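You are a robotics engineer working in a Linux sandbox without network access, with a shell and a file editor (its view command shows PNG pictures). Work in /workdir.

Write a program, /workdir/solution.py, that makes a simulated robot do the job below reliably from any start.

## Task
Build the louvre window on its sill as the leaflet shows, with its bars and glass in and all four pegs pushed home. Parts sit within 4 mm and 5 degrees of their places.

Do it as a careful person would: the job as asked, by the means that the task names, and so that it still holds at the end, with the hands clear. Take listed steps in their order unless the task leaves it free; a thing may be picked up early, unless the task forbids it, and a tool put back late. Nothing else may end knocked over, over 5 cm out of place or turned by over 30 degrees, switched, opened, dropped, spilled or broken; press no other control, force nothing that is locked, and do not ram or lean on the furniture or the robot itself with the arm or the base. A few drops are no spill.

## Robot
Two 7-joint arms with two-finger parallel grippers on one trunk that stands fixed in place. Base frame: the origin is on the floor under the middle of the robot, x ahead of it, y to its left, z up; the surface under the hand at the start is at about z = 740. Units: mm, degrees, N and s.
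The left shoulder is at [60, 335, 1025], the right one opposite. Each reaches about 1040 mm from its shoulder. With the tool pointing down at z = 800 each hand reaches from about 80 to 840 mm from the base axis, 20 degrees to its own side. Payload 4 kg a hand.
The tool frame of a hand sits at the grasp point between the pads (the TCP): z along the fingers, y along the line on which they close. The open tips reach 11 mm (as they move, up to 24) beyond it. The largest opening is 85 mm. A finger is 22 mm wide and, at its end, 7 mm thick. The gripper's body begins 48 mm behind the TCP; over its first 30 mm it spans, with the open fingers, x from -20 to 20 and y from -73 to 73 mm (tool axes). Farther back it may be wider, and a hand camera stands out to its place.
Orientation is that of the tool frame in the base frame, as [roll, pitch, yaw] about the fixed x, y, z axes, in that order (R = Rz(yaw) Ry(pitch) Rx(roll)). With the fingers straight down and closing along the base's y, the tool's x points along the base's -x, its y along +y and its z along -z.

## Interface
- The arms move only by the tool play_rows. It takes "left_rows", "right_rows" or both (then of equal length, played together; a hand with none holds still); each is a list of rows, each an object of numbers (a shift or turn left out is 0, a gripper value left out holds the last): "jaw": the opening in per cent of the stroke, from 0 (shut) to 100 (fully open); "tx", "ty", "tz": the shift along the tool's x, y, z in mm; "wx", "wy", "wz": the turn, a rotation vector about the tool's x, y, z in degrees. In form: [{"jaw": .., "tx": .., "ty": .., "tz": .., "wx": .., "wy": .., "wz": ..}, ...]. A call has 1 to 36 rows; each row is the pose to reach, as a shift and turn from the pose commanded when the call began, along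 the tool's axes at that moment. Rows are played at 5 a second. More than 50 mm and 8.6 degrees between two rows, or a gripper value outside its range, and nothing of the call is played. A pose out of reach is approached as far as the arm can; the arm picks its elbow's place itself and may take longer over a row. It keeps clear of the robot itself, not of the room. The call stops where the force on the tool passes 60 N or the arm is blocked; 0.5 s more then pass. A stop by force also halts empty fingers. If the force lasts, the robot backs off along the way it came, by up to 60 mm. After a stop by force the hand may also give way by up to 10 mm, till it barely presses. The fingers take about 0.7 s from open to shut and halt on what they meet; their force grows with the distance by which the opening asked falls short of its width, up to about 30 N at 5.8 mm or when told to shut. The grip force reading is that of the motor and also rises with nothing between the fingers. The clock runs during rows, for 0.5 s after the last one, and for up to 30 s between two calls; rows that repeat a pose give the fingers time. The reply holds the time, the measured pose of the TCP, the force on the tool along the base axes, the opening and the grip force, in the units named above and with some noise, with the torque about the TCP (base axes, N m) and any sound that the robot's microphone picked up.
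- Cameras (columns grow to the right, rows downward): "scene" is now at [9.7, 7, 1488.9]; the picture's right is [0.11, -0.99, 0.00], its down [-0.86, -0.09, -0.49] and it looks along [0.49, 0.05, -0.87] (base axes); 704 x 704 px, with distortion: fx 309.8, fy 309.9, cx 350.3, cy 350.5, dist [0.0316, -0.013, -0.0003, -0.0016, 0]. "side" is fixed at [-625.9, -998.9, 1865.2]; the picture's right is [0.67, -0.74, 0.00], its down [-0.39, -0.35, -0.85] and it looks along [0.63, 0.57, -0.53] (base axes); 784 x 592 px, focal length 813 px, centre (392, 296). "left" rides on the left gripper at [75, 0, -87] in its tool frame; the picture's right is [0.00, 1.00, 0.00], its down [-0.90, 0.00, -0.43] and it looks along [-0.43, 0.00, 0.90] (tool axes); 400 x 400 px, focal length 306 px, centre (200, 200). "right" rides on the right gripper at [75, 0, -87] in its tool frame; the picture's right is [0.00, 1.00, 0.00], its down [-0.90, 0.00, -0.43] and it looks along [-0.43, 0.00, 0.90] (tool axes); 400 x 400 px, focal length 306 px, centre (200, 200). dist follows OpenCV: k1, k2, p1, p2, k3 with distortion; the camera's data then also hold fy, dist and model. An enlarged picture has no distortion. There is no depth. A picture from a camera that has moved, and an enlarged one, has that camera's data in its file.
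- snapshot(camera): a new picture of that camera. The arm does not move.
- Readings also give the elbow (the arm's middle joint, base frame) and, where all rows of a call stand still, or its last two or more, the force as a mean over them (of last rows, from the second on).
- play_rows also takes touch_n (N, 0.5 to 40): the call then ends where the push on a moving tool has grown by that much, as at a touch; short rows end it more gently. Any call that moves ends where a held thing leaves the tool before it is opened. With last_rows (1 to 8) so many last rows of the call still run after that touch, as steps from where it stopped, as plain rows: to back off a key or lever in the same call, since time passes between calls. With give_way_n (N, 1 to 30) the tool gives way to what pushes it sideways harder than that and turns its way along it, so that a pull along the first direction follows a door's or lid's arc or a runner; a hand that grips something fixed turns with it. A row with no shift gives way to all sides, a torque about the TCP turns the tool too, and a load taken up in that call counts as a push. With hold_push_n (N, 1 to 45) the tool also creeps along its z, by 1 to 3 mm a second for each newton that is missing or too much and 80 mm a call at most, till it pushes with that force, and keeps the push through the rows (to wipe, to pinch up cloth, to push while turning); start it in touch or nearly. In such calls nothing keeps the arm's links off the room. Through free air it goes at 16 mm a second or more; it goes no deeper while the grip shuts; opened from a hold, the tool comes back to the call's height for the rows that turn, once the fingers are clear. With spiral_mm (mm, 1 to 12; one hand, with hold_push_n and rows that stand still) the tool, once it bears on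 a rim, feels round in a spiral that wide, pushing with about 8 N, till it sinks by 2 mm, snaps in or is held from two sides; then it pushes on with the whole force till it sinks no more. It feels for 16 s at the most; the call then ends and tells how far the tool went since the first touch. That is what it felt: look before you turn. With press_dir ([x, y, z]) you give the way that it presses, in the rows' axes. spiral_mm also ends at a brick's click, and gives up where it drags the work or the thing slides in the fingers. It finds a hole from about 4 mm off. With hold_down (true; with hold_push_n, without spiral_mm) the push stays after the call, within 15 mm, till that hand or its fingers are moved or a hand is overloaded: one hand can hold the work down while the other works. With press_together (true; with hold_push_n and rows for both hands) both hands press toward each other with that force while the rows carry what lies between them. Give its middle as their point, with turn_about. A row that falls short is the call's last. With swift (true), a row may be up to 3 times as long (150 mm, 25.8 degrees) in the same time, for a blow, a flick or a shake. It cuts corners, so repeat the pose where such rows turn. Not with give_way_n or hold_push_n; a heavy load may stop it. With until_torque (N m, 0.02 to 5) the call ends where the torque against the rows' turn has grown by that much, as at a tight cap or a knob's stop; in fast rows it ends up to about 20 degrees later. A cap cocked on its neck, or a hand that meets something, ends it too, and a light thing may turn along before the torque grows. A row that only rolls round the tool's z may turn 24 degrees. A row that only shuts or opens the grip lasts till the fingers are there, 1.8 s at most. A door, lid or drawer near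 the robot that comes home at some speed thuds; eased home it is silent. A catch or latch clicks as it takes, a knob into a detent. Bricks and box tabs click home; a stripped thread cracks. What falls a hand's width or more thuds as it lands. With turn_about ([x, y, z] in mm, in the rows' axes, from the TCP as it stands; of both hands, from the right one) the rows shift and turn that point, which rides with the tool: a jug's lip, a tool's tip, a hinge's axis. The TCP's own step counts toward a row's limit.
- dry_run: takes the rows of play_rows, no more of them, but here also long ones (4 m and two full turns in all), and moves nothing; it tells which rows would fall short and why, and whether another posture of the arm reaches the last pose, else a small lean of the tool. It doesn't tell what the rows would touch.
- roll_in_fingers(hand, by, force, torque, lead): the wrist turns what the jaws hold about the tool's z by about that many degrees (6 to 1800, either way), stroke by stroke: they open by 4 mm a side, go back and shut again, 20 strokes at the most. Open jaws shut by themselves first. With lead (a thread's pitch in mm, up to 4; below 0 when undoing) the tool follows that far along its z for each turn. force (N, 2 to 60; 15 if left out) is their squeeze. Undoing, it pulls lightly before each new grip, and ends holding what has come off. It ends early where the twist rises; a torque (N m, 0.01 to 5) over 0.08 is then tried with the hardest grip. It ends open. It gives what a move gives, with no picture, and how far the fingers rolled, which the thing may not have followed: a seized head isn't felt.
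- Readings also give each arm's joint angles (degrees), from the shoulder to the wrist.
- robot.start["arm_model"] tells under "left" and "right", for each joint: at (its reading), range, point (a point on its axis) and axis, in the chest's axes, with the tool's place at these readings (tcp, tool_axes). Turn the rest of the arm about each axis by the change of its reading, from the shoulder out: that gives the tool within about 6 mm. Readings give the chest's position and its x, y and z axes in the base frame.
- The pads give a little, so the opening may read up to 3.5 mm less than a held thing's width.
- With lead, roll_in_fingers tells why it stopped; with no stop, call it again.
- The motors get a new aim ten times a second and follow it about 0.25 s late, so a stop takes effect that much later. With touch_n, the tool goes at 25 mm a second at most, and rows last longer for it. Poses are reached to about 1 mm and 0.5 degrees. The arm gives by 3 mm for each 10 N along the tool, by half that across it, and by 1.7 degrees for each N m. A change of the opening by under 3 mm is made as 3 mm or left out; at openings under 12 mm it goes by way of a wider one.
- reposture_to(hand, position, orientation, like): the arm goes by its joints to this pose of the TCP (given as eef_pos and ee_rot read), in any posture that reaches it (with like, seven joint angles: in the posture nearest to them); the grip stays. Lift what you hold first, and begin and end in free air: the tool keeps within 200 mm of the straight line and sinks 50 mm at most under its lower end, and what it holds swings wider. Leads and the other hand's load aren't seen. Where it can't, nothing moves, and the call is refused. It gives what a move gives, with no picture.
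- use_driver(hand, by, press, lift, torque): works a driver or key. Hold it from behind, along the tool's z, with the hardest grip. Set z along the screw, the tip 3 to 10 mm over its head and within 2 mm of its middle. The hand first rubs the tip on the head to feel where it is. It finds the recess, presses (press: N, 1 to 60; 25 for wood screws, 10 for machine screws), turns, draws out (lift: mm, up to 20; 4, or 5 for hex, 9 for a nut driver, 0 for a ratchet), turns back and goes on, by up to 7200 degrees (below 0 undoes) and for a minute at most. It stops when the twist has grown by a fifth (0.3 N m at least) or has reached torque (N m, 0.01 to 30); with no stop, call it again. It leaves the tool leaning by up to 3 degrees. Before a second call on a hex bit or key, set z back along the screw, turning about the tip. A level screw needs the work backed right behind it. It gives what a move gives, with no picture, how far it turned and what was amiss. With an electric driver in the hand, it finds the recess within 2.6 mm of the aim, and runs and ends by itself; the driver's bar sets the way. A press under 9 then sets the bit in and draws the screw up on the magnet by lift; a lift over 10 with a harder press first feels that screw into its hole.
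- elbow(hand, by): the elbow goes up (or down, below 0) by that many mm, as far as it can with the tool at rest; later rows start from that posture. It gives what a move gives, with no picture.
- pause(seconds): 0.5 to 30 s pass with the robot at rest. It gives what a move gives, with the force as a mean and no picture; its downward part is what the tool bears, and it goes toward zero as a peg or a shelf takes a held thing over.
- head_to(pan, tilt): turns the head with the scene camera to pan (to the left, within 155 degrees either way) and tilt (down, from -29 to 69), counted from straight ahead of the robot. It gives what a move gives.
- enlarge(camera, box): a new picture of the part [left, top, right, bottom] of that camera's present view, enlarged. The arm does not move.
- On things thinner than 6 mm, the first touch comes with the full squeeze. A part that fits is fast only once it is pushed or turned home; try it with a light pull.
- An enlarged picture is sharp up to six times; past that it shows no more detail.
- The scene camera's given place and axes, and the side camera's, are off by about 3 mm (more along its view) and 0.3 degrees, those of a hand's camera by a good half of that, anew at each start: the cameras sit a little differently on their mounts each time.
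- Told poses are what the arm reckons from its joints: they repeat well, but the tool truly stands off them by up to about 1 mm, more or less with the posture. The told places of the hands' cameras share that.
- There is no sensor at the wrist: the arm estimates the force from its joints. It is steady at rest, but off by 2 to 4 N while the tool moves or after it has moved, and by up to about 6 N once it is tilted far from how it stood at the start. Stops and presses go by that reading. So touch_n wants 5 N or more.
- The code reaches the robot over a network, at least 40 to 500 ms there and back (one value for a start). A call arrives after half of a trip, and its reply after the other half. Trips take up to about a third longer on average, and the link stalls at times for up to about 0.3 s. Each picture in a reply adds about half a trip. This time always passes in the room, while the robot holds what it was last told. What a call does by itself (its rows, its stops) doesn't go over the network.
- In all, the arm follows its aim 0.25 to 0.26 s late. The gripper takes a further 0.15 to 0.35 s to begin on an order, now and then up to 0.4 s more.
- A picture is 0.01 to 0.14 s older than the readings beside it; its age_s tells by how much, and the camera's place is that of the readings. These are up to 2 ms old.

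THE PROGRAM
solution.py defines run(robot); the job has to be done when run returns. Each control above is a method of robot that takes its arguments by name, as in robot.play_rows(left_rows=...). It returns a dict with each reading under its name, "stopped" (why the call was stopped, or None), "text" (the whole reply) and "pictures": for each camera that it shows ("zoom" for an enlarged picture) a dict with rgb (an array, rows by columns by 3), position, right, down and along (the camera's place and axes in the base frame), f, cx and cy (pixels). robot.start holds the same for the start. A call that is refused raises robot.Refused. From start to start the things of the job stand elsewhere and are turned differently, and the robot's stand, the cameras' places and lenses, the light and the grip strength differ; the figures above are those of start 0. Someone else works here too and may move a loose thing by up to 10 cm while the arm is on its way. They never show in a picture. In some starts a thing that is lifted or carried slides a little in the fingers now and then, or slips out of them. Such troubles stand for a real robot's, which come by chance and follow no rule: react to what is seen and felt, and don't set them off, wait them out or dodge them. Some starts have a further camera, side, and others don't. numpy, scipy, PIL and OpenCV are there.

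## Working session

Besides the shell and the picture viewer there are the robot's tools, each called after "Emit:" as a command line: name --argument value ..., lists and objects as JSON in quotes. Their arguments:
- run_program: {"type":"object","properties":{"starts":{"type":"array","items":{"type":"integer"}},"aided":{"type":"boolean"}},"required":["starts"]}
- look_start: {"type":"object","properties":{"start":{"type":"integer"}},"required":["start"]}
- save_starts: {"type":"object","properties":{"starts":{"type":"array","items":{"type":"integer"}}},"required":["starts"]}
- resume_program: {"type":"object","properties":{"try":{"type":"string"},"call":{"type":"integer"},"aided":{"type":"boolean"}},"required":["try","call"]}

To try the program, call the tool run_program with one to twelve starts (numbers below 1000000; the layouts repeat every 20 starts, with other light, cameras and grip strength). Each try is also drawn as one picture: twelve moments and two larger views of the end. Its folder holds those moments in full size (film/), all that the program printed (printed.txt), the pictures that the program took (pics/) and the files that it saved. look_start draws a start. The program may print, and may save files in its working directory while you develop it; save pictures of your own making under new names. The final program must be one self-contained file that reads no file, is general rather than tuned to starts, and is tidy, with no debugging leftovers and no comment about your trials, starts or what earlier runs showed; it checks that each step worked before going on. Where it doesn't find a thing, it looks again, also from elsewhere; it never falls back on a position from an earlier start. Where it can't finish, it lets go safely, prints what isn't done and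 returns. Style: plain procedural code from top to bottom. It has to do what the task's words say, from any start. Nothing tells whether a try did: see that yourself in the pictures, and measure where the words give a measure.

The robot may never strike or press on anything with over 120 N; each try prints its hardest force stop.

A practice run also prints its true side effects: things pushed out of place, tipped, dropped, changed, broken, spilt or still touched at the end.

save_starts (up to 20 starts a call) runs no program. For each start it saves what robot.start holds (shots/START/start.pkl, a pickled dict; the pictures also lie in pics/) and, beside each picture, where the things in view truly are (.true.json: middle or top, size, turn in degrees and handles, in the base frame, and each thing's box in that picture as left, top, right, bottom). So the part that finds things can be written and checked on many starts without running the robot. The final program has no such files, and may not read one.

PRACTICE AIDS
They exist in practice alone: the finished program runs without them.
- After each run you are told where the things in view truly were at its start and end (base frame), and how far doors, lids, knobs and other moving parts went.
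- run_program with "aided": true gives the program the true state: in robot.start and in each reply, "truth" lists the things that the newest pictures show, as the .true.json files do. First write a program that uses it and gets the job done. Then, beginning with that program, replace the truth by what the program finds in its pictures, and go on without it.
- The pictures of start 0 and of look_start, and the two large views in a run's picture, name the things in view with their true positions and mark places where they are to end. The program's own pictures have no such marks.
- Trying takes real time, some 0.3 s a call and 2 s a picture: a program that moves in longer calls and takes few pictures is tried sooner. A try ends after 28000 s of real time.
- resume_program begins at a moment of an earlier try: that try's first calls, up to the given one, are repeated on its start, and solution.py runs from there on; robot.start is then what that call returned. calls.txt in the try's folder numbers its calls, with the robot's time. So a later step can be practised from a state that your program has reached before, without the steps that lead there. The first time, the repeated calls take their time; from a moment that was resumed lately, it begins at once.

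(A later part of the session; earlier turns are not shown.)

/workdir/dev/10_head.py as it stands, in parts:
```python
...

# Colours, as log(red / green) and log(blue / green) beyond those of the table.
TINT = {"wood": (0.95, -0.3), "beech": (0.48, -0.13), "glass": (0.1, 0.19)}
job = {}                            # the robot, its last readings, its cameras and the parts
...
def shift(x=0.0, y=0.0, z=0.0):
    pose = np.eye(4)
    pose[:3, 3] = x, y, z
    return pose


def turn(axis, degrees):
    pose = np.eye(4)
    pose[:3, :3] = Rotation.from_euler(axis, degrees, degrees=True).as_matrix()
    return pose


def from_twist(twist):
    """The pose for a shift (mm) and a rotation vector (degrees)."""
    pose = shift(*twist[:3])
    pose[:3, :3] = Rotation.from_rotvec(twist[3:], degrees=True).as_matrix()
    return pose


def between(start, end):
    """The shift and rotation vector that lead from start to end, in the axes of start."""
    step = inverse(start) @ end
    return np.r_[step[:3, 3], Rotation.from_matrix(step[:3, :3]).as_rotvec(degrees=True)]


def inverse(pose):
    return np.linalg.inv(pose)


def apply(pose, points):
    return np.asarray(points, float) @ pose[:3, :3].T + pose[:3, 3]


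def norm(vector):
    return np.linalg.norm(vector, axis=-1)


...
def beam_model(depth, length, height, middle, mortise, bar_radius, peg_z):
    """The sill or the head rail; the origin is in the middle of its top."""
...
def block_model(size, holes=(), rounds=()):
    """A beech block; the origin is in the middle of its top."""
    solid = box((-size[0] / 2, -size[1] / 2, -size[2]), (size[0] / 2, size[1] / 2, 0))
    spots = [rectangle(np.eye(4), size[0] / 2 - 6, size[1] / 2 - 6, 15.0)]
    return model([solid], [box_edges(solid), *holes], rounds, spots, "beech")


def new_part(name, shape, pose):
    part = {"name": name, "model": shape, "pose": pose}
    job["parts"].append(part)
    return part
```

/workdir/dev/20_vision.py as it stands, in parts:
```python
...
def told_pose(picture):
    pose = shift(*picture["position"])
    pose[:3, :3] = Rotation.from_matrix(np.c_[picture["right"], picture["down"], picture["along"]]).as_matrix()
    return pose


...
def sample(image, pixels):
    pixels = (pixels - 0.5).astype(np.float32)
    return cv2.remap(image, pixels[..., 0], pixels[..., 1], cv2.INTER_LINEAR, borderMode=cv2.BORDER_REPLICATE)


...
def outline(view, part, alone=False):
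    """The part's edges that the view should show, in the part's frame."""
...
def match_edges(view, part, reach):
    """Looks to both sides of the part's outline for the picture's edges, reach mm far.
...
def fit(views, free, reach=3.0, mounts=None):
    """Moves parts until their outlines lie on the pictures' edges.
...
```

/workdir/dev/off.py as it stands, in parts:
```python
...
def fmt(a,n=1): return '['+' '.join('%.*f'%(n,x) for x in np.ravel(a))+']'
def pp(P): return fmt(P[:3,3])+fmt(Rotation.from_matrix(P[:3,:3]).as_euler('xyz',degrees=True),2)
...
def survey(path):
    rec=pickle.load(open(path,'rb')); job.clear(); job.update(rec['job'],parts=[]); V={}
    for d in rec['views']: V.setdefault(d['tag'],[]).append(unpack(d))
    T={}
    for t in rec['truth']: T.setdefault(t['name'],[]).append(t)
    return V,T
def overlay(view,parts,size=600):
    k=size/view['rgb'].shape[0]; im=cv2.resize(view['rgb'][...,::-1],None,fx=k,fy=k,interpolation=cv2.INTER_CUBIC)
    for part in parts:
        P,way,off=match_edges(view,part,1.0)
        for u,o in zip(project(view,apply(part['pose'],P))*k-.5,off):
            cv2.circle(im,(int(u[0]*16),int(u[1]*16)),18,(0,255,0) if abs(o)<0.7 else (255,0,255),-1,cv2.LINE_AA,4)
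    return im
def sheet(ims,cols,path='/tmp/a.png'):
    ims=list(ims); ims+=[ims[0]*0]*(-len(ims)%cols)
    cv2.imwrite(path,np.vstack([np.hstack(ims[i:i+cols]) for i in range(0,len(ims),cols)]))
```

```bash
cd /workdir; cat dev/20_vision.py
```

```text
# ---------------------------------------------------------------- pictures

def lens_pose(camera):
    """Where a camera is told to be now."""
    return job["scene"]["told"] if camera == "scene" else tool_pose(camera) @ job[camera]["on_tool"]


def told_pose(picture):
    pose = shift(*picture["position"])
    pose[:3, :3] = Rotation.from_matrix(np.c_[picture["right"], picture["down"], picture["along"]]).as_matrix()
    return pose


def shade(rgb, blur=1.0):
    """Log brightness, so that an edge in shadow counts like one in the light."""
    return np.log(cv2.GaussianBlur(rgb.astype(np.float32), (0, 0), blur) + 12)


def tints(shaded):
    return np.stack([shaded[..., 0] - shaded[..., 1], shaded[..., 2] - shaded[..., 1]], axis=-1)


def set_up_cameras():
    for camera in ("scene",) + HANDS:
        picture = job["last"]["pictures"][camera]
        job[camera] = {"told": told_pose(picture), "f": picture["f"], "size": picture["rgb"].shape[0],
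                       "centre": np.array([picture["cx"], picture["cy"]]), "mount": np.eye(4)}
        if camera in HANDS:
            job[camera]["on_tool"] = inverse(tool_pose(camera)) @ told_pose(picture)


def arm_solids(hand, own_camera):
    """Rough boxes round an arm, to know what it hides."""
    tool, half = tool_pose(hand), job["last"][hand + "_width"] / 2
    solids = [box((-21, -45 - half, -80), (21, 45 + half, -47), tool)]
    for side in (-1, 1):
        solids.append(box((-11.5, side * half, -30), (11.5, side * (half + 8), finger_reach(2 * half) + 0.5), tool))
        solids.append(box((-18, side * (half + 2), -48), (18, side * (half + 30), -12), tool))
    if not own_camera:
        solids += [box((-46, -46, -350), (46, 46, -80), tool), box((0, -48, -185), (85, 48, -140), tool),
                   box((20, -20, -140), (100, 20, -80), tool)]
        elbow = np.array(job["last"][hand + "_elbow"])
        for end in (SHOULDER[hand], apply(tool, (0, 0, -310))):
            link = shift(*elbow)
            link[:3, :3] = Rotation.align_vectors([end - elbow], [(0, 0, 1)])[0].as_matrix()
            solids.append(box((-50, -50, -50), (50, 50, norm(end - elbow) + 50), link))
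    return solids


def look(camera, points=None, margin=15.0):
    """A picture, enlarged round the given points as far as that shows more."""
    lens = job[camera]
    size, low = lens["size"], np.zeros(2)
    if points is not None:
        seen = apply(inverse(lens_pose(camera) @ lens["mount"]), np.atleast_2d(points))
        depth = np.maximum(seen[:, 2:], 20.0)
        pixels, pad = lens["centre"] + lens["f"] * seen[:, :2] / depth, margin * lens["f"] / depth
        first, last = np.clip((pixels - pad).min(0), 0, size), np.clip((pixels + pad).max(0), 0, size)
        size = np.clip((last - first).max(), size / 6, size)
        low = np.clip((first + last - size) / 2, 0, lens["size"] - size)
    picture = job["robot"].enlarge(camera=camera, box=[float(v) for v in (*low, *(low + size))])["pictures"]["zoom"]
    view = {"camera": camera, "told": told_pose(picture), "f": picture["f"], "shade": shade(picture["rgb"]),
            "centre": np.array([picture["cx"], picture["cy"]]),
            "arms": [solid for hand in HANDS for solid in arm_solids(hand, hand == camera)]}
    view["pose"] = view["told"] @ lens["mount"]
    view["slopes"] = [cv2.Sobel(view["shade"], cv2.CV_32F, *way) / 8 for way in ((1, 0), (0, 1))]
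    view["grain"] = max(0.002, float(np.median(norm(view["slopes"][0][::3, ::3]))))
    if "table" not in lens:
        colours = tints(view["shade"]).reshape(-1, 2)
        lens["table"] = np.median(colours[colours[:, 0] < np.percentile(colours[:, 0], 8) + 0.1], axis=0)
    return view


def project(view, points):
    seen = apply(inverse(view["pose"]), points)
    return view["centre"] + view["f"] * seen[..., :2] / np.maximum(seen[..., 2:], 1.0)


def sample(image, pixels):
    pixels = (pixels - 0.5).astype(np.float32)
    return cv2.remap(image, pixels[..., 0], pixels[..., 1], cv2.INTER_LINEAR, borderMode=cv2.BORDER_REPLICATE)


def hidden(points, eye, solids):
    """Which points lie in or behind one of the boxes."""
    covered = np.zeros(len(points), bool)
    for pose, half in solids:
        start = (points - pose[:3, 3]) @ pose[:3, :3]
        ray = (eye - pose[:3, 3]) @ pose[:3, :3] - start + 1e-9
        near, far = (-half + 0.05 - start) / ray, (half - 0.05 - start) / ray
        enter, leave = np.minimum(near, far).max(1), np.maximum(near, far).min(1)
        covered |= (enter < leave) & (leave > 0) & (enter < 1)
    return covered


def solids_of(part):
    return [(part["pose"] @ pose, half) for pose, half in part["model"]["solids"]]


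def outline(view, part, alone=False):
    """The part's edges that the view should show, in the part's frame."""
    edges = [part["model"]["edges"]]
    for cloud in part["model"]["rounds"]:
        pixels = project(view, apply(part["pose"], cloud)).astype(np.float32)
        hull = cloud[cv2.convexHull(pixels, returnPoints=False)[:, 0]]
        edges += [line(hull[i - 1], hull[i], 2.5) for i in range(len(hull))]
    edges = np.vstack(edges)
    points, solids = apply(part["pose"], edges[:, :3]), solids_of(part)
    shown = np.ones(len(points), bool)
    if not alone:
        pixels = project(view, points)
        shown = ((pixels > 4) & (pixels < view["shade"].shape[0] - 4)).all(1)
        solids += view["arms"]
        for other in job["parts"]:
            if other is not part and other["model"]["tint"] != "glass":
                solids += solids_of(other)
    shown[shown] = ~hidden(points[shown], view["pose"][:3, 3], solids)
    return edges[shown]


def match_edges(view, part, reach):
    """Looks to both sides of the part's outline for the picture's edges, reach mm far.

    Gives the outline's points in the part's frame, the way in space that each is measured
    along, and how far that way the picture's edge lies (nan where there is none).
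    """
    edges = outline(view, part)
    if len(edges) == 0:
        return np.zeros((0, 3)), np.zeros((0, 3)), np.zeros(0)
    points = apply(part["pose"], edges[:, :3])
    pixels = project(view, points)
    along = project(view, points + 0.1 * edges[:, 3:] @ part["pose"][:3, :3].T) - pixels
    along /= norm(along)[:, None] + 1e-9
    across = np.c_[-along[:, 1], along[:, 0]]
    seen = apply(inverse(view["pose"]), points)
    scale = view["f"] / seen[:, 2]
    width = max(reach * np.median(scale), 2.0)
    steps = np.arange(-np.ceil(width) - 1, np.ceil(width) + 1.1, 0.5)
    grid = pixels[:, None] + steps[None, :, None] * across[:, None]
    profile = sum(sample(view["shade"], grid + k * along[:, None]) for k in (-2, 0, 2)) / 3
    slope, steps = norm(profile[:, 2:] - profile[:, :-2]), steps[1:-1]
    before, peak, after = slope[:, :-2], slope[:, 1:-1], slope[:, 2:]
    merit = np.sqrt(peak) * ((peak >= before) & (peak > after) & (peak > 3 * view["grain"]))
    merit *= np.exp(-(steps[1:-1] / width) ** 2)
    best = np.arange(len(points)), merit.argmax(1)
    bend = np.minimum(before[best] - 2 * peak[best] + after[best], -1e-9)
    offset = steps[1:-1][best[1]] + 0.25 * (before[best] - after[best]) / bend
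    way = np.c_[across, -(across * seen[:, :2]).sum(1) / seen[:, 2]] @ view["pose"][:3, :3].T
    return edges[:, :3], way, np.where(merit[best] > 0, offset / scale, np.nan)


def support(views, part):
    """The share of the part's visible outline that has an edge in the pictures."""
    offsets = np.concatenate([match_edges(view, part, 1.0)[2] for view in views])
    return np.sum(np.abs(offsets) < 0.7) / max(len(offsets), 20)


def fit(views, free, reach=3.0, mounts=None):
    """Moves parts until their outlines lie on the pictures' edges.

    free lists (part, slack), the slack being how far it may be off along and about its
    own axes. mounts gives a slack to cameras. Gives the cameras' fitted mounts.
    """
    mounts = mounts or {}
    nodes = [part for part, _ in free] + [{"pose": job[camera]["mount"]} for camera in mounts]
    slack = np.concatenate([np.array(s, float) for s in [s for _, s in free] + list(mounts.values())]) + 1e-4
    priors = [node["pose"] for node in nodes]
    column = {camera: 6 * (len(free) + i) for i, camera in enumerate(mounts)}
    for reach in np.geomspace(reach, 1.0, 6):
        rows, offsets = [], []
        for view in views:
            for i, (part, _) in enumerate(free):
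                points, way, offset = match_edges(view, part, reach)
                found = np.isfinite(offset)
                points, way = points[found], way[found]
                row = np.zeros((len(points), len(slack)))
                local = way @ part["pose"][:3, :3]
                row[:, 6 * i:6 * i + 6] = np.c_[local, np.radians(np.cross(points, local))]
                if view["camera"] in mounts:
                    seen, local = apply(inverse(view["pose"]) @ part["pose"], points), way @ view["pose"][:3, :3]
                    first = column[view["camera"]]
                    row[:, first:first + 6] = -np.c_[local, np.radians(np.cross(seen, local))]
                rows.append(row)
                offsets.append(offset[found])
        rows, offsets = np.vstack(rows), np.concatenate(offsets)
        drift = np.concatenate([between(prior, node["pose"]) for prior, node in zip(priors, nodes)])
        step = np.zeros(len(slack))
        for spread in reach * np.array([1, 0.5, 0.3, 0.25, 0.25]):
            weighted = rows.T / (1 + ((offsets - rows @ step) / spread) ** 2) ** 2
            step = np.linalg.solve(weighted @ rows + np.diag(slack ** -2), weighted @ offsets - drift / slack ** 2)
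        for node, twist in zip(nodes, step.reshape(-1, 6)):
            node["pose"] = node["pose"] @ from_twist(twist)
        for view in views:
            if view["camera"] in mounts:
                view["pose"] = view["told"] @ nodes[column[view["camera"]] // 6]["pose"]
    return {camera: nodes[first // 6]["pose"] for camera, first in column.items()}


def edge_distances(view):
    """For eight directions, each pixel's distance from the nearest edge of that direction."""
    if "distances" not in view:
        dx, dy = view["slopes"]
        strongest = np.argmax(dx ** 2 + dy ** 2, axis=2)[..., None]
        dx, dy = (np.take_along_axis(slope, strongest, 2)[..., 0] for slope in (dx, dy))
        counts = [np.clip(slope * 20 / view["grain"], -30000, 30000).astype(np.int16) for slope in (dx, dy)]
        edges = cv2.Canny(*counts, 50, 100, L2gradient=True) > 0
        direction = np.arctan2(dy, dx) * 8 / np.pi
        maps = [~(edges & (np.abs((direction - k) % 8 - 4) < 0.9)) for k in range(8)]
        view["distances"] = np.stack([cv2.distanceTransform(m.astype(np.uint8), cv2.DIST_L2, 3) for m in maps])
    return view["distances"]


def rate_poses(view, part, edges, twists, grain):
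    """How well the part would match the view at each of the twists from its pose."""
    seen_from = inverse(view["pose"]) @ part["pose"]
    turns = (seen_from[:3, :3] @ Rotation.from_rotvec(twists[:, 3:], degrees=True).as_matrix()).astype(np.float32)
    origins = apply(seen_from, twists[:, :3]).astype(np.float32)[:, :, None]
    size = view["shade"].shape[0]

    def locate(points):
        seen = turns @ points.T.astype(np.float32) + origins
        scale = np.float32(view["f"]) / np.maximum(seen[:, 2], 1)
        u, v = seen[:, 0] * scale + np.float32(view["centre"][0]), seen[:, 1] * scale + np.float32(view["centre"][1])
        inside = (u > 0) & (v > 0) & (u < size) & (v < size)
        return u, v, (v.astype(int) * inside, u.astype(int) * inside), inside, scale

    u, v, pixel, inside, scale = locate(edges[:, :3])
    u2, v2 = locate(edges[:, :3] + edges[:, 3:])[:2]
    direction = np.rint(np.arctan2(v2 - v, u2 - u) * (8 / np.pi)).astype(int) % 8
    distance = edge_distances(view)[(direction, *pixel)] / (grain * scale + 1)
    rating = (np.maximum(1 - distance, 0) * inside).mean(1)
    if part["model"]["tint"]:
        _, _, pixel, inside, _ = locate(part["model"]["spots"])
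        rating *= 0.2 + 0.8 * (likeness(view, part["model"]["tint"])[pixel] * inside).mean(1)
    return rating


def likeness(view, tint):
    """How much each pixel has that colour, from 0 to 1."""
    if tint not in view:
        off = tints(view["shade"]) - job[view["camera"]]["table"] - TINT[tint]
        view[tint] = np.exp(-(norm(off) / (0.1 + 0.25 * norm(TINT[tint]))) ** 4)
    return view[tint]


def search(views, part, span, tries=4000, allowed=None):
    """Moves the part to its best match within span, along and about its own axes."""
    random, span = np.random.default_rng(0), np.array(span, float)
    wide = span[:3].max() > 30
    edges = [outline(view, part, alone=wide) for view in views]
    shown = [(view, e[random.permutation(len(e))[:140]], len(e)) for view, e in zip(views, edges) if len(e) > 5]
    if not shown:
        return
    points = np.vstack(edges)[:, :3]
    levers = np.r_[1, 1, 1, [np.radians(norm(np.delete(points, axis, 1)).max()) for axis in range(3)]]
    twists = random.uniform(-span, span, (tries, 6))
    twists[0] = 0
    for grain in (12, 6, 3, 1.5) if wide else (5, 2.5, 1.2):
        if allowed:
            twists = twists[allowed(twists)]
        rating = sum(count * np.concatenate([rate_poses(view, part, e, twists[i:i + 4000], grain)
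                                             for i in range(0, len(twists), 4000)]) for view, e, count in shown)
        best = twists[np.argsort(-rating)[:100]]
        jitter = random.normal(0, grain / 3, (3000, 6)) / levers
        twists = np.clip(np.vstack([best, np.repeat(best, 30, axis=0) + jitter]), -span, span)
    part["pose"] = part["pose"] @ from_twist(best[0])
```

```bash
cd /workdir; cat dev/30_motion.py dev/dbg.py dev/t3.py dev/off.py; cat mont.py
```

```text
# ---------------------------------------------------------------- motion

def tool_pose(hand):
    pose = shift(*job["last"][hand + "_eef_pos"])
    pose[:3, :3] = Rotation.from_euler("xyz", job["last"][hand + "_ee_rot"], degrees=True).as_matrix()
    return pose


def finger_reach(opening):
    """How far the finger tips lie beyond the grasp point."""
    return 24 - 57 * (1 - np.sqrt(1 - (opening / 114 - 0.1) ** 2))


def call(control, **arguments):
    reply = getattr(job["robot"], control)(**arguments)
    job["last"] = {**job["last"], **reply}
    return reply


def path(start, poses, stride):
    """Even steps along straight legs through the poses, with a rest at each corner."""
    steps = []
    for pose in poses:
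        twist = between(start, pose)
        count = int(np.ceil(max(norm(twist[:3]) / stride, norm(twist[3:]) / 7.5, 1e-6)))
        steps += [start @ from_twist(twist * (i + 1) / count) for i in range(count)] + [pose]
        start = pose
    return steps


def rows_for(start, steps, opening=None):
    rows = [dict(zip(("tx", "ty", "tz", "wx", "wy", "wz"), map(float, between(start, step)))) for step in steps]
    if opening is not None:
        for row in rows:
            row["jaw"] = float(min(opening / 0.85, 100))
    return rows


def move(hand, *poses, stride=40.0, opening=None, **options):
    """Moves the tool through the poses. Tells whether it got there without being stopped."""
    steps = path(tool_pose(hand), poses, stride)
    start = tool_pose(hand)
    while steps:
        batch, steps = steps[:36], steps[36:]
        if call("play_rows", **{hand + "_rows": rows_for(start, batch, opening)}, **options)["stopped"]:
            return False
        start = batch[-1]
    return True


def set_jaws(hand, opening):
    """Opens or shuts the fingers to that many mm, and gives their opening."""
    call("play_rows", **{hand + "_rows": [{"jaw": float(min(opening / 0.85, 100))}] * 2})
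    return job["last"][hand + "_width"]


def raised(pose, by):
    return shift(z=by) @ pose


def at_height(pose, z):
    return raised(pose, z - pose[2, 3])


def park_pose(hand):
    side = 1 if hand == "left" else -1
    return shift(450, 410 * side, 1180) @ pointing(0, 30 * side)


# ================================================================ development only
import pickle, time
DBG={'n':0,'views':True}
_look=look
def look(camera, points=None, margin=15.0):
    v=_look(camera,points,margin); DBG['n']+=1; v['id']=DBG['n']
    return v
def pack(v):
    d={k:v[k] for k in('camera','told','f','centre','arms','pose','id')}
    d['rgb']=v.get('rgb'); return d
def fmt(a,n=1): return '['+' '.join('%.*f'%(n,x) for x in np.ravel(a))+']'
def pp(P): return fmt(P[:3,3])+fmt(Rotation.from_matrix(P[:3,:3]).as_euler('xyz',degrees=True),2)
def run(robot):
    job.update(robot=robot,last=dict(robot.start),parts=[])
    set_up_cameras()
    truth=robot.start['truth']; rec={'truth':truth,'views':[]}
    enl=robot.enlarge
    class R:
        def __getattr__(s,k): return getattr(robot,k)
        def enlarge(s,**k):
            r=enl(**k); DBG['rgb']=r['pictures']['zoom']['rgb']; return r
    job['robot']=R()
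    def shot(tag,*a):
        v=look(*a); v['rgb']=cv2.imencode('.png',DBG['rgb'])[1]; d=pack(v); d['tag']=tag; d['tool']={h:tool_pose(h) for h in HANDS}; rec['views'].append(d)
    def T(n): return [t for t in truth if t['name']==n]
    for h in HANDS: move(h,at_height(tool_pose(h),1180),park_pose(h))
    shot('mid','scene',[(330,-180,740),(330,280,740),(720,-180,780),(720,280,780)],10)
    shot('left','scene',[(340,230,740),(340,600,740),(800,600,826),(340,350,1020),(700,230,1020)],10)
    shot('right','scene',[(320,-130,740),(320,-480,740),(720,-130,1000),(720,-480,780),(340,-240,1000)],10)
    s=np.array(T('window sill')[0]['centre']); r=np.array(T('head rail')[0]['centre'])
    for t,c in(('sill',s),('rail',r)): shot(t,'scene',[c+(0,-190,20),c+(0,190,20)],20)
    for h,sg in(('right',-1),('left',1)):
        for yaw,dx,dy,lean in((-35,-30,40,0),(0,-120,0,15),(50,-40,30,0),(100,-40,20,0)):
            move(h,shift((s[0]+r[0])/2+dx,s[1]+sg*dy,1080)@turn('z',yaw*sg)@pointing(lean)); print(h,job['last'][h+'_joint angles']); shot('cal',h)
        move(h,park_pose(h))
    b=T('burglar bar')
    if len(b)==5:
        c=np.array(b[0]['centre']); move('right',shift(c[0]-20,c[1],1070)@turn('z',-15)@pointing(22),opening=30); shot('bars','right')
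    p=T('frame peg')
    if p:
        c=np.mean([t['centre'] for t in p],0); P=shift(c[0],c[1],900)@turn('z',p[0]['yaw']+90)@shift(-40)@pointing(5)
        move('right',at_height(tool_pose('right'),1100),at_height(P,1100),P,opening=85); shot('pegs','right',[c],90); print('pegs',job['last']['right_joint angles'],fmt(between(P,tool_pose('right'))))
    j=T('left jamb')[0]; c=np.array(j['centre']); move('left',shift(c[0]-30,c[1],1070)@turn('z',j['yaw']+100)@pointing(22)); shot('jamb','left'); print('jamb',job['last']['left_joint angles'])
    g=T('glass blade')
    if g:
        c=np.mean([t['centre'] for t in g],0); move('left',shift(c[0],c[1]+10,1070)@turn('z',90)@pointing(0),shift(c[0],c[1]+10,1070)@turn('z',g[0]['yaw']+180)@shift(-20)@pointing(0)); shot('glass','left'); print('glass',job['last']['left_joint angles'])
    print(robot.dry_run(right_rows=[{'tz':-20}]))
    rec['job']={k:job[k] for k in('scene','left','right')}
    pickle.dump(rec,open('survey.pkl','wb'))
import glob, time, pickle, sys
src=''.join(open(f).read() for f in sorted(glob.glob('/workdir/dev/[1-8]0_*.py')))
exec(compile(src,'lib','exec'))
np.set_printoptions(precision=2,suppress=True,linewidth=170)
def fmt(a,n=1): return '['+' '.join('%.*f'%(n,x) for x in np.ravel(a))+']'
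def pp(P): return fmt(P[:3,3])+fmt(Rotation.from_matrix(P[:3,:3]).as_euler('xyz',degrees=True),2)
def unpack(d):
    v=dict(d); rgb=cv2.imdecode(d['rgb'],1); v['rgb']=rgb; v['shade']=shade(rgb)
    v['slopes']=[cv2.Sobel(v['shade'],cv2.CV_32F,*w)/8 for w in((1,0),(0,1))]
    v['grain']=max(0.002,float(np.median(norm(v['slopes'][0][::3,::3])))); return v
def survey(path):
    rec=pickle.load(open(path,'rb')); job.clear(); job.update(rec['job'],parts=[]); V={}
    for d in rec['views']: V.setdefault(d['tag'],[]).append(unpack(d))
    T={}
    for t in rec['truth']: T.setdefault(t['name'],[]).append(t)
    return V,T
def overlay(view,parts,size=600):
    k=size/view['rgb'].shape[0]; im=cv2.resize(view['rgb'][...,::-1],None,fx=k,fy=k,interpolation=cv2.INTER_CUBIC)
    for part in parts:
        P,way,off=match_edges(view,part,1.0)
        for u,o in zip(project(view,apply(part['pose'],P))*k-.5,off):
            cv2.circle(im,(int(u[0]*16),int(u[1]*16)),18,(0,255,0) if abs(o)<0.7 else (255,0,255),-1,cv2.LINE_AA,4)
    return im
def sheet(ims,cols,path='/tmp/a.png'):
    ims=list(ims); ims+=[ims[0]*0]*(-len(ims)%cols)
    cv2.imwrite(path,np.vstack([np.hstack(ims[i:i+cols]) for i in range(0,len(ims),cols)]))
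import sys
from PIL import Image, ImageDraw
# usage: mont.py out cols size files...
out,cols,size=sys.argv[1],int(sys.argv[2]),int(sys.argv[3]); fs=sys.argv[4:]
rows=(len(fs)+cols-1)//cols
ims=[Image.open(f).convert('RGB') for f in fs]
h=int(size*ims[0].height/ims[0].width)
W=Image.new('RGB',(cols*size,rows*h))
for j,(f,im) in enumerate(zip(fs,ims)):
    s=min(size/im.width,h/im.height)
    im=im.resize((int(im.width*s),int(im.height*s)),Image.LANCZOS)
    ImageDraw.Draw(im).text((3,3),f.split('/')[-1],fill=(255,255,0))
    W.paste(im,((j%cols)*size,(j//cols)*h))
W.save(out)
```

View /workdir/start0/pics/000_scene.png

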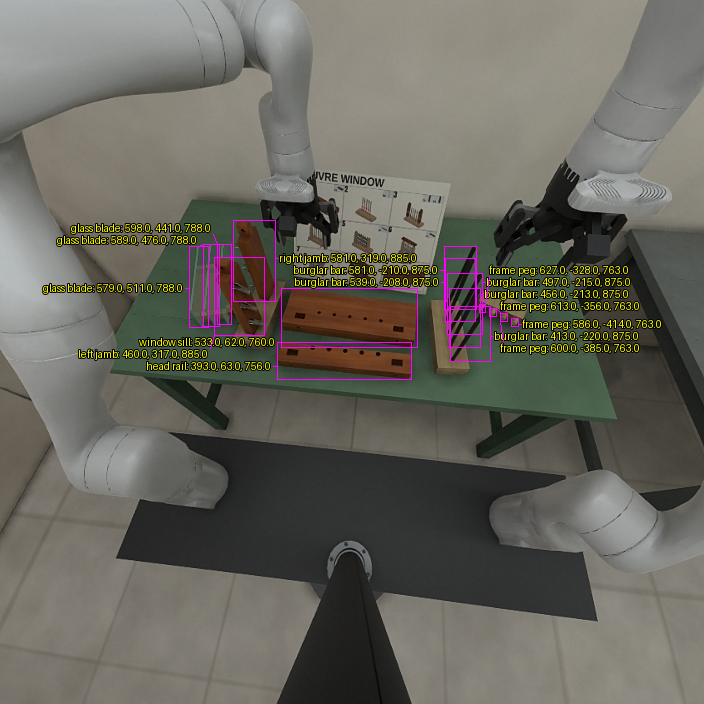

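```bash
cd /workdir; ls runs/005_start21 runs/005_start21/pics | head -50; python -c "
exec(open('dev/off.py').read())
V,T=survey('runs/005_start21/survey.pkl')
for k,v in T.items():
    for t in v: print(k,{a:b for a,b in t.items() if a not in('name',)})
print({k:len(v) for k,v in V.items()})
sheet([cv2.resize(V[k][0]['rgb'][...,::-1],(500,500)) for k in('left','right','bars','pegs','jamb','glass')],3)
"
```

```text
runs/005_start21:
calls.txt
film
film.png
pics
printed.txt
solution.py
survey.pkl

runs/005_start21/pics:
000_left.json
000_left.png
000_right.json
000_right.png
000_scene.json
000_scene.png
000_side.json
000_side.png
004_zoom.json
004_zoom.png
005_zoom.json
005_zoom.png
006_zoom.json
006_zoom.png
007_zoom.json
007_zoom.png
008_zoom.json
008_zoom.png
010_zoom.json
010_zoom.png
013_zoom.json
013_zoom.png
015_zoom.json
015_zoom.png
017_zoom.json
017_zoom.png
021_zoom.json
021_zoom.png
023_zoom.json
023_zoom.png
026_zoom.json
026_zoom.png
028_zoom.json
028_zoom.png
032_zoom.json
032_zoom.png
035_zoom.json
035_zoom.png
037_zoom.json
037_zoom.png
window sill {'centre': [602.0, 60.0, 760.0], 'size': [370.0, 124.0, 40.0], 'yaw': -92.0, 'tilt': 0, 'foot_top_z': [740.0, 780.0]}
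left jamb {'centre': [464.0, 300.0, 885.0], 'size': [41.0, 60.0, 268.0], 'yaw': -87.0, 'tilt': 0, 'foot_top_z': [751.0, 1019.0]}
right jamb {'centre': [583.0, 319.0, 885.0], 'size': [41.0, 60.0, 268.0], 'yaw': -87.0, 'tilt': 0, 'foot_top_z': [751.0, 1019.0]}
burglar bar {'centre': [372.0, -192.0, 875.0], 'size': [10.0, 10.0, 254.0], 'yaw': -99.0, 'tilt': 1, 'foot_top_z': [748.0, 1002.0]}
burglar bar {'centre': [415.0, -193.0, 875.0], 'size': [10.0, 10.0, 254.0], 'yaw': -99.0, 'tilt': 1, 'foot_top_z': [748.0, 1002.0]}
burglar bar {'centre': [455.0, -205.0, 875.0], 'size': [10.0, 10.0, 254.0], 'yaw': -99.0, 'tilt': 1, 'foot_top_z': [748.0, 1002.0]}
burglar bar {'centre': [498.0, -206.0, 875.0], 'size': [10.0, 10.0, 254.0], 'yaw': -99.0, 'tilt': 1, 'foot_top_z': [748.0, 1002.0]}
burglar bar {'centre': [537.0, -217.0, 875.0], 'size': [10.0, 10.0, 254.0], 'yaw': -99.0, 'tilt': 1, 'foot_top_z': [748.0, 1002.0]}
glass blade {'centre': [488.0, 497.0, 788.0], 'size': [246.0, 5.0, 76.0], 'yaw': -14.0, 'tilt': 0, 'foot_top_z': [750.0, 826.0]}
glass blade {'centre': [479.0, 463.0, 788.0], 'size': [246.0, 5.0, 76.0], 'yaw': -14.0, 'tilt': 0, 'foot_top_z': [750.0, 826.0]}
glass blade {'centre': [470.0, 428.0, 788.0], 'size': [246.0, 5.0, 76.0], 'yaw': -14.0, 'tilt': 0, 'foot_top_z': [750.0, 826.0]}
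head rail {'centre': [443.0, 63.0, 756.0], 'size': [350.0, 58.0, 32.0], 'yaw': -79.0, 'tilt': 0, 'foot_top_z': [740.0, 772.0]}
frame peg {'centre': [421.0, -322.0, 763.0], 'size': [15.0, 15.0, 66.0], 'yaw': -117.0, 'tilt': 90, 'foot_top_z': [755.0, 772.0]}
frame peg {'centre': [407.0, -350.0, 763.0], 'size': [15.0, 15.0, 66.0], 'yaw': -117.0, 'tilt': 90, 'foot_top_z': [755.0, 772.0]}
frame peg {'centre': [393.0, -379.0, 763.0], 'size': [15.0, 15.0, 66.0], 'yaw': -117.0, 'tilt': 90, 'foot_top_z': [755.0, 772.0]}
frame peg {'centre': [378.0, -407.0, 763.0], 'size': [15.0, 15.0, 66.0], 'yaw': -117.0, 'tilt': 90, 'foot_top_z': [755.0, 772.0]}
{'mid': 1, 'left': 1, 'right': 1, 'sill': 1, 'rail': 1, 'cal': 8, 'bars': 1, 'pegs': 1, 'jamb': 1, 'glass': 1}
```

View /tmp/a.png

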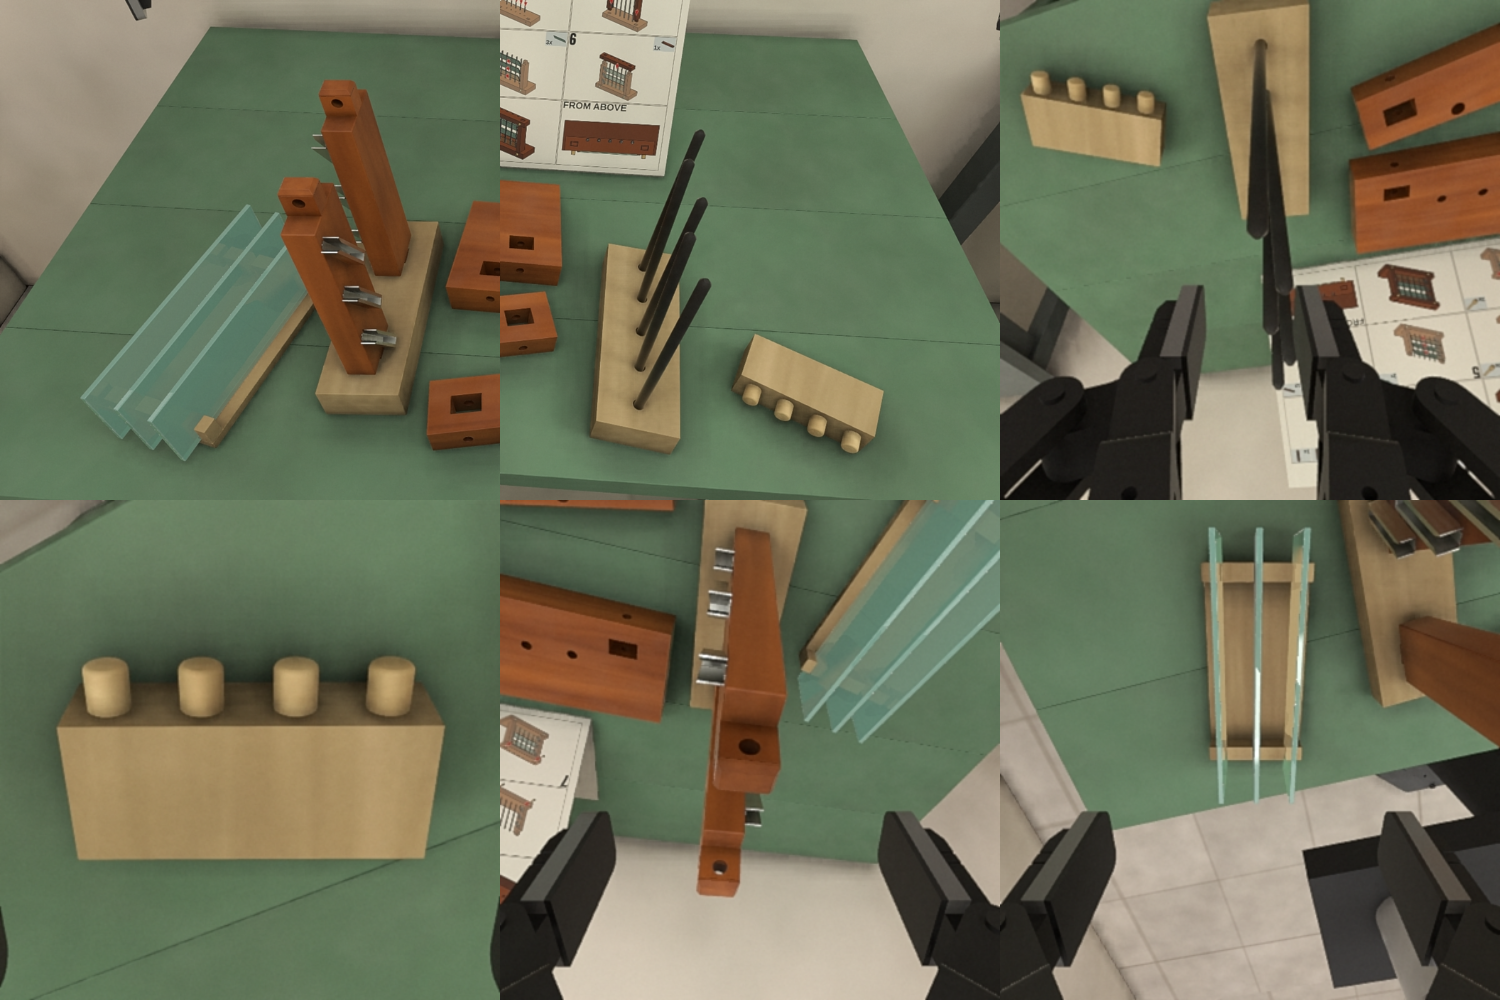

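```bash
cd /workdir; python - <<'E'
import re
s=open('dev/20_vision.py').read()
s=s.replace('''def shade(rgb, blur=1.0):
    """Log brightness, so that an edge in shadow counts like one in the light."""
    return np.log(cv2.GaussianBlur(rgb.astype(np.float32), (0, 0), blur) + 12)


def tints(shaded):
    return np.stack([shaded[..., 0] - shaded[..., 1], shaded[..., 2] - shaded[..., 1]], axis=-1)
''','''def develop(rgb):
    """Linear light, in which edges lie true, and log brightness, in which shadows matter little."""
    rgb = rgb.astype(np.float32)
    shade = np.log(cv2.GaussianBlur(rgb, (0, 0), 1.0) + 12)
    slopes = [cv2.Sobel(shade, cv2.CV_32F, *way) / 8 for way in ((1, 0), (0, 1))]
    return {"light": cv2.GaussianBlur((rgb + 12) ** GAMMA, (0, 0), 0.8), "size": len(rgb), "slopes": slopes,
            "tints": shade[..., ::2] - shade[..., 1:2],
            "grain": max(0.002, float(np.median(norm(slopes[0][::3, ::3]))))}
''')
s=s.replace('''    view = {"camera": camera, "told": told_pose(picture), "f": picture["f"], "shade": shade(picture["rgb"]),
''','''    view = {"camera": camera, "told": told_pose(picture), "f": picture["f"], **develop(picture["rgb"]),
''')
s=s.replace('''    view["slopes"] = [cv2.Sobel(view["shade"], cv2.CV_32F, *way) / 8 for way in ((1, 0), (0, 1))]
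    view["grain"] = max(0.002, float(np.median(norm(view["slopes"][0][::3, ::3]))))
''','')
s=s.replace('tints(view["shade"])','view["tints"]').replace('view["shade"].shape[0]','view["size"]')
s=s.replace('''    profile = sum(sample(view["shade"], grid + k * along[:, None]) for k in (-2, 0, 2)) / 3
    slope, steps = norm(profile[:, 2:] - profile[:, :-2]), steps[1:-1]
''','''    profile = sum(sample(view["light"], grid + k * along[:, None]) for k in (-2, 0, 2))
    profile /= GAMMA * np.exp(np.log(profile).mean(1, keepdims=True))
    slope, steps = norm(profile[:, 2:] - profile[:, :-2]), steps[1:-1]
''')
open('dev/20_vision.py','w').write(s)
s=open('dev/10_head.py').read()
s=s.replace('''# Colours, as''','''GAMMA = 1.8
# Colours, as''')
open('dev/10_head.py','w').write(s)
s=open('dev/off.py').read()
s=s.replace('''v['shade']=shade(rgb)
    v['slopes']=[cv2.Sobel(v['shade'],cv2.CV_32F,*w)/8 for w in((1,0),(0,1))]
    v['grain']=max(0.002,float(np.median(norm(v['slopes'][0][::3,::3])))); return v''','''v.update(develop(rgb)); return v''')
s+='''
SILL=beam_model(124,370,40,-33,(18.8,28.8),5.25,-15); RAIL=beam_model(58,350,32,0,(19.6,29.6),6.4,-16)
def calib(V,T):
    s=T['window sill'][0]; r=T['head rail'][0]
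    sill=new_part('sill',SILL,shift(*s['centre'][:2],780)@turn('z',s['yaw']+90)); rail=new_part('rail',RAIL,shift(*r['centre'][:2],772)@turn('z',r['yaw']+90))
    vs=V['sill']+V['rail']+V['cal']; fl=(10,10,0,0,0,5)
    for reach in(6,2):
        m=fit(vs,[(sill,fl),(rail,fl)],reach,{'scene':(4,4,6,.4,.4,.4),'left':(2,2,2,.25,.25,.25),'right':(2,2,2,.25,.25,.25)})
        for c in m: job[c]['mount']=m[c]
    for l in V.values():
        for v in l: v['pose']=v['told']@job[v['camera']]['mount']
    return sill,rail
def onplane(view,px,z):
    d=view['pose'][:3,:3]@np.r_[(np.array(px)-view['centre'])/view['f'],1]; e=view['pose'][:3,3]; return e+d*(z-e[2])/d[2]
'''
open('dev/off.py','w').write(s)
E
python - <<'E'
exec(open('/workdir/dev/off.py').read())
V,T=survey('/workdir/runs/005_start21/survey.pkl')
sill,rail=calib(V,T); print(pp(sill['pose']),pp(rail['pose']))
for c in('scene','left','right'): print(c,pp(job[c]['mount']))
k=704/500
print('rack',[fmt(onplane(V['right'][0],np.array(p)*k,780)) for p in((108,244),(180,254),(180,436),(90,420))])
print('stand',[fmt(onplane(V['left'][0],np.array(p)*k,780)) for p in((437,222),(405,395),(317,392))])
print('block',[fmt(onplane(V['right'][0],np.array(p)*k,776)) for p in((255,335),(383,390),(374,437),(235,376))])
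k=.8
for z in(772,776,780,784):print('block',z,[fmt(onplane(V['pegs'][0],np.array(p)*k,z)) for p in((58,226),(444,226),(426,357),(77,359))],[fmt(onplane(V['right'][0],np.array(p)*704/500,z)) for p in((255,335),(383,390),(374,437),(235,376))])
E
```

```text
[602.3 60.1 780.0][0.00 0.00 -2.17] [443.4 63.3 772.0][-0.00 -0.00 10.62]
scene [-2.2 1.3 2.3][0.21 -0.09 0.15]
left [2.7 -0.7 -1.9][0.15 -0.18 0.15]
right [0.9 0.7 1.4][-0.04 -0.02 0.06]
rack ['[569.0 -178.0 780.0]', '[560.2 -259.4 780.0]', '[342.6 -224.4 780.0]', '[352.8 -139.2 780.0]']
stand ['[636.3 276.9 780.0]', '[418.3 257.9 780.0]', '[415.8 342.7 780.0]']
block ['[461.5 -323.4 776.0]', '[406.6 -438.1 776.0]', '[356.2 -412.9 776.0]', '[411.9 -292.2 776.0]']
block 772 ['[358.8 -415.6 772.0]', '[417.7 -299.6 772.0]', '[467.7 -323.7 772.0]', '[408.7 -441.7 772.0]'] ['[463.9 -325.3 772.0]', '[408.7 -440.6 772.0]', '[358.0 -415.2 772.0]', '[414.1 -293.8 772.0]']
block 776 ['[357.5 -413.6 776.0]', '[415.3 -299.8 776.0]', '[464.3 -323.4 776.0]', '[406.5 -439.2 776.0]'] ['[461.5 -323.4 776.0]', '[406.6 -438.1 776.0]', '[356.2 -412.9 776.0]', '[411.9 -292.2 776.0]']
block 780 ['[356.3 -411.6 780.0]', '[412.9 -300.0 780.0]', '[461.0 -323.2 780.0]', '[404.3 -436.7 780.0]'] ['[459.1 -321.6 780.0]', '[404.4 -435.7 780.0]', '[354.3 -410.6 780.0]', '[409.8 -290.5 780.0]']
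block 784 ['[355.0 -409.6 784.0]', '[410.5 -300.2 784.0]', '[457.6 -322.9 784.0]', '[402.1 -434.2 784.0]'] ['[456.6 -319.8 784.0]', '[402.3 -433.2 784.0]', '[352.5 -408.2 784.0]', '[407.7 -288.9 784.0]']
```

```bash
cd /workdir; cat >> dev/off.py <<'E'
def fit_params(views,part,make,p0,slack,pslack,reach=3):
    """joint fit of pose and model params (numeric derivative of the matched points by nearest counterpart)"""
    from scipy.spatial import cKDTree
    p=np.array(p0,float); prior=part['pose']
    for reach in np.geomspace(reach,1,7):
        part['model']=make(p); rows=[];offs=[]
        for v in views:
            P,way,off=match_edges(v,part,reach); ok=np.isfinite(off); P,way,off=P[ok],way[ok],off[ok]
            if not len(P): continue
            loc=way@part['pose'][:3,:3]; row=[np.c_[loc,np.radians(np.cross(P,loc))]]
            for i in range(len(p)):
                q=p.copy(); q[i]+=0.02; e=outline(v,{**part,'model':make(q)},True)[:,:3]
                d=e[cKDTree(e).query(P)[1]]-P; d[norm(d)>0.2]=0; row.append(((d*loc).sum(1)/0.02)[:,None])
            rows.append(np.hstack(row)); offs.append(off)
        A=np.vstack(rows); b=np.concatenate(offs); sl=np.r_[slack,pslack]+1e-4; drift=np.r_[between(prior,part['pose']),p-p0]; st=np.zeros(len(sl))
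        for sp in reach*np.array([1,.5,.3,.25]):
            W=A.T/(1+((b-A@st)/sp)**2)**2; st=np.linalg.solve(W@A+np.diag(sl**-2.),W@b-drift/sl**2)
        part['pose']=part['pose']@from_twist(st[:6]); p+=st[6:]
    part['model']=make(p); return p
E
python - <<'E'
exec(open('/workdir/dev/off.py').read())
ims=[]
for run in('005_start21','005_start30'):
    V,T=survey('/workdir/runs/%s/survey.pkl'%run)
    sill,rail=calib(V,T)
    b=T['burglar bar']; c=np.mean([t['centre'] for t in b],0)
    rack=new_part('rack',None,shift(c[0],c[1],780)@turn('z',b[0]['yaw']+90))
    vs=V['right']+V['bars']+V['cal'][:4]+V['mid']
    mk=lambda p:block_model((p[0],p[1],40))
    rack['model']=mk((220,84))
    print('rack',fit_params(vs,rack,mk,(220,84),(9,9,5,0,0,3),(9,9),6),pp(rack['pose']),[fmt(apply(inverse(rack['pose']),t['centre'])) for t in b])
    j=[T['left jamb'][0],T['right jamb'][0]]; c=np.mean([t['centre'] for t in j],0)
    stand=new_part('stand',mk((220,84)),shift(c[0],c[1],780)@turn('z',j[0]['yaw']+90))
    vs=V['left']+V['jamb']+V['cal'][4:]+V['mid']+V['glass']
    print('stand',fit_params(vs,stand,mk,(220,84),(9,9,5,0,0,3),(9,9),6),pp(stand['pose']),[fmt(apply(inverse(stand['pose']),t['centre'])) for t in j])
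    g=T['frame peg']; c=np.mean([t['centre'] for t in g],0)
    mk2=lambda p:block_model(p)
    block=new_part('block',mk2((54,128,40)),shift(c[0],c[1],780)@turn('z',g[0]['yaw']+90)@shift(9))
    vs=V['right']+V['pegs']+V['bars']+V['cal'][:4]
    print('block',fit_params(vs,block,mk2,(54,128,40),(9,9,5,0,0,3),(9,9,9),4),pp(block['pose']),[fmt(apply(inverse(block['pose']),t['centre'])) for t in g])
    ims+=[overlay(V['right'][0],[rack,block]),overlay(V['left'][0],[stand]),overlay(V['pegs'][0],[block])]
sheet(ims,3)
E
```

```text
rack [220.15  80.16] [454.9 -201.5 780.3][-0.00 0.00 -8.82] ['[-83.4 -3.3 94.7]', '[-40.8 2.3 94.7]', '[0.6 -3.4 94.7]', '[43.3 2.2 94.7]', '[83.5 -2.7 94.7]']
stand [219.58  79.88] [525.2 310.3 780.1][0.00 -0.00 3.02] ['[-61.7 -7.0 104.9]', '[58.2 5.7 104.9]']
block [ 55.3  128.08  36.19] [410.1 -368.7 776.3][-0.00 0.00 -26.62] ['[-11.2 46.7 -13.3]', '[-11.2 15.4 -13.3]', '[-10.7 -16.8 -13.3]', '[-11.5 -48.6 -13.3]']
rack [219.81  80.29] [524.4 -223.0 780.3][0.00 0.00 -0.55] ['[-81.4 -2.8 94.7]', '[-38.5 2.6 94.7]', '[2.6 -2.0 94.7]', '[45.5 3.4 94.7]', '[86.6 -1.2 94.7]']
stand [219.9   79.95] [464.3 307.3 779.1][0.00 0.00 -2.57] ['[-63.0 -8.1 105.9]', '[57.5 6.3 105.9]']
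block [ 55.2  126.39  31.92] [437.6 -354.7 776.0][0.00 -0.00 -28.22] ['[-8.5 48.4 -13.0]', '[-8.5 16.7 -13.0]', '[-8.0 -16.0 -13.0]', '[-8.0 -47.7 -13.0]']
```

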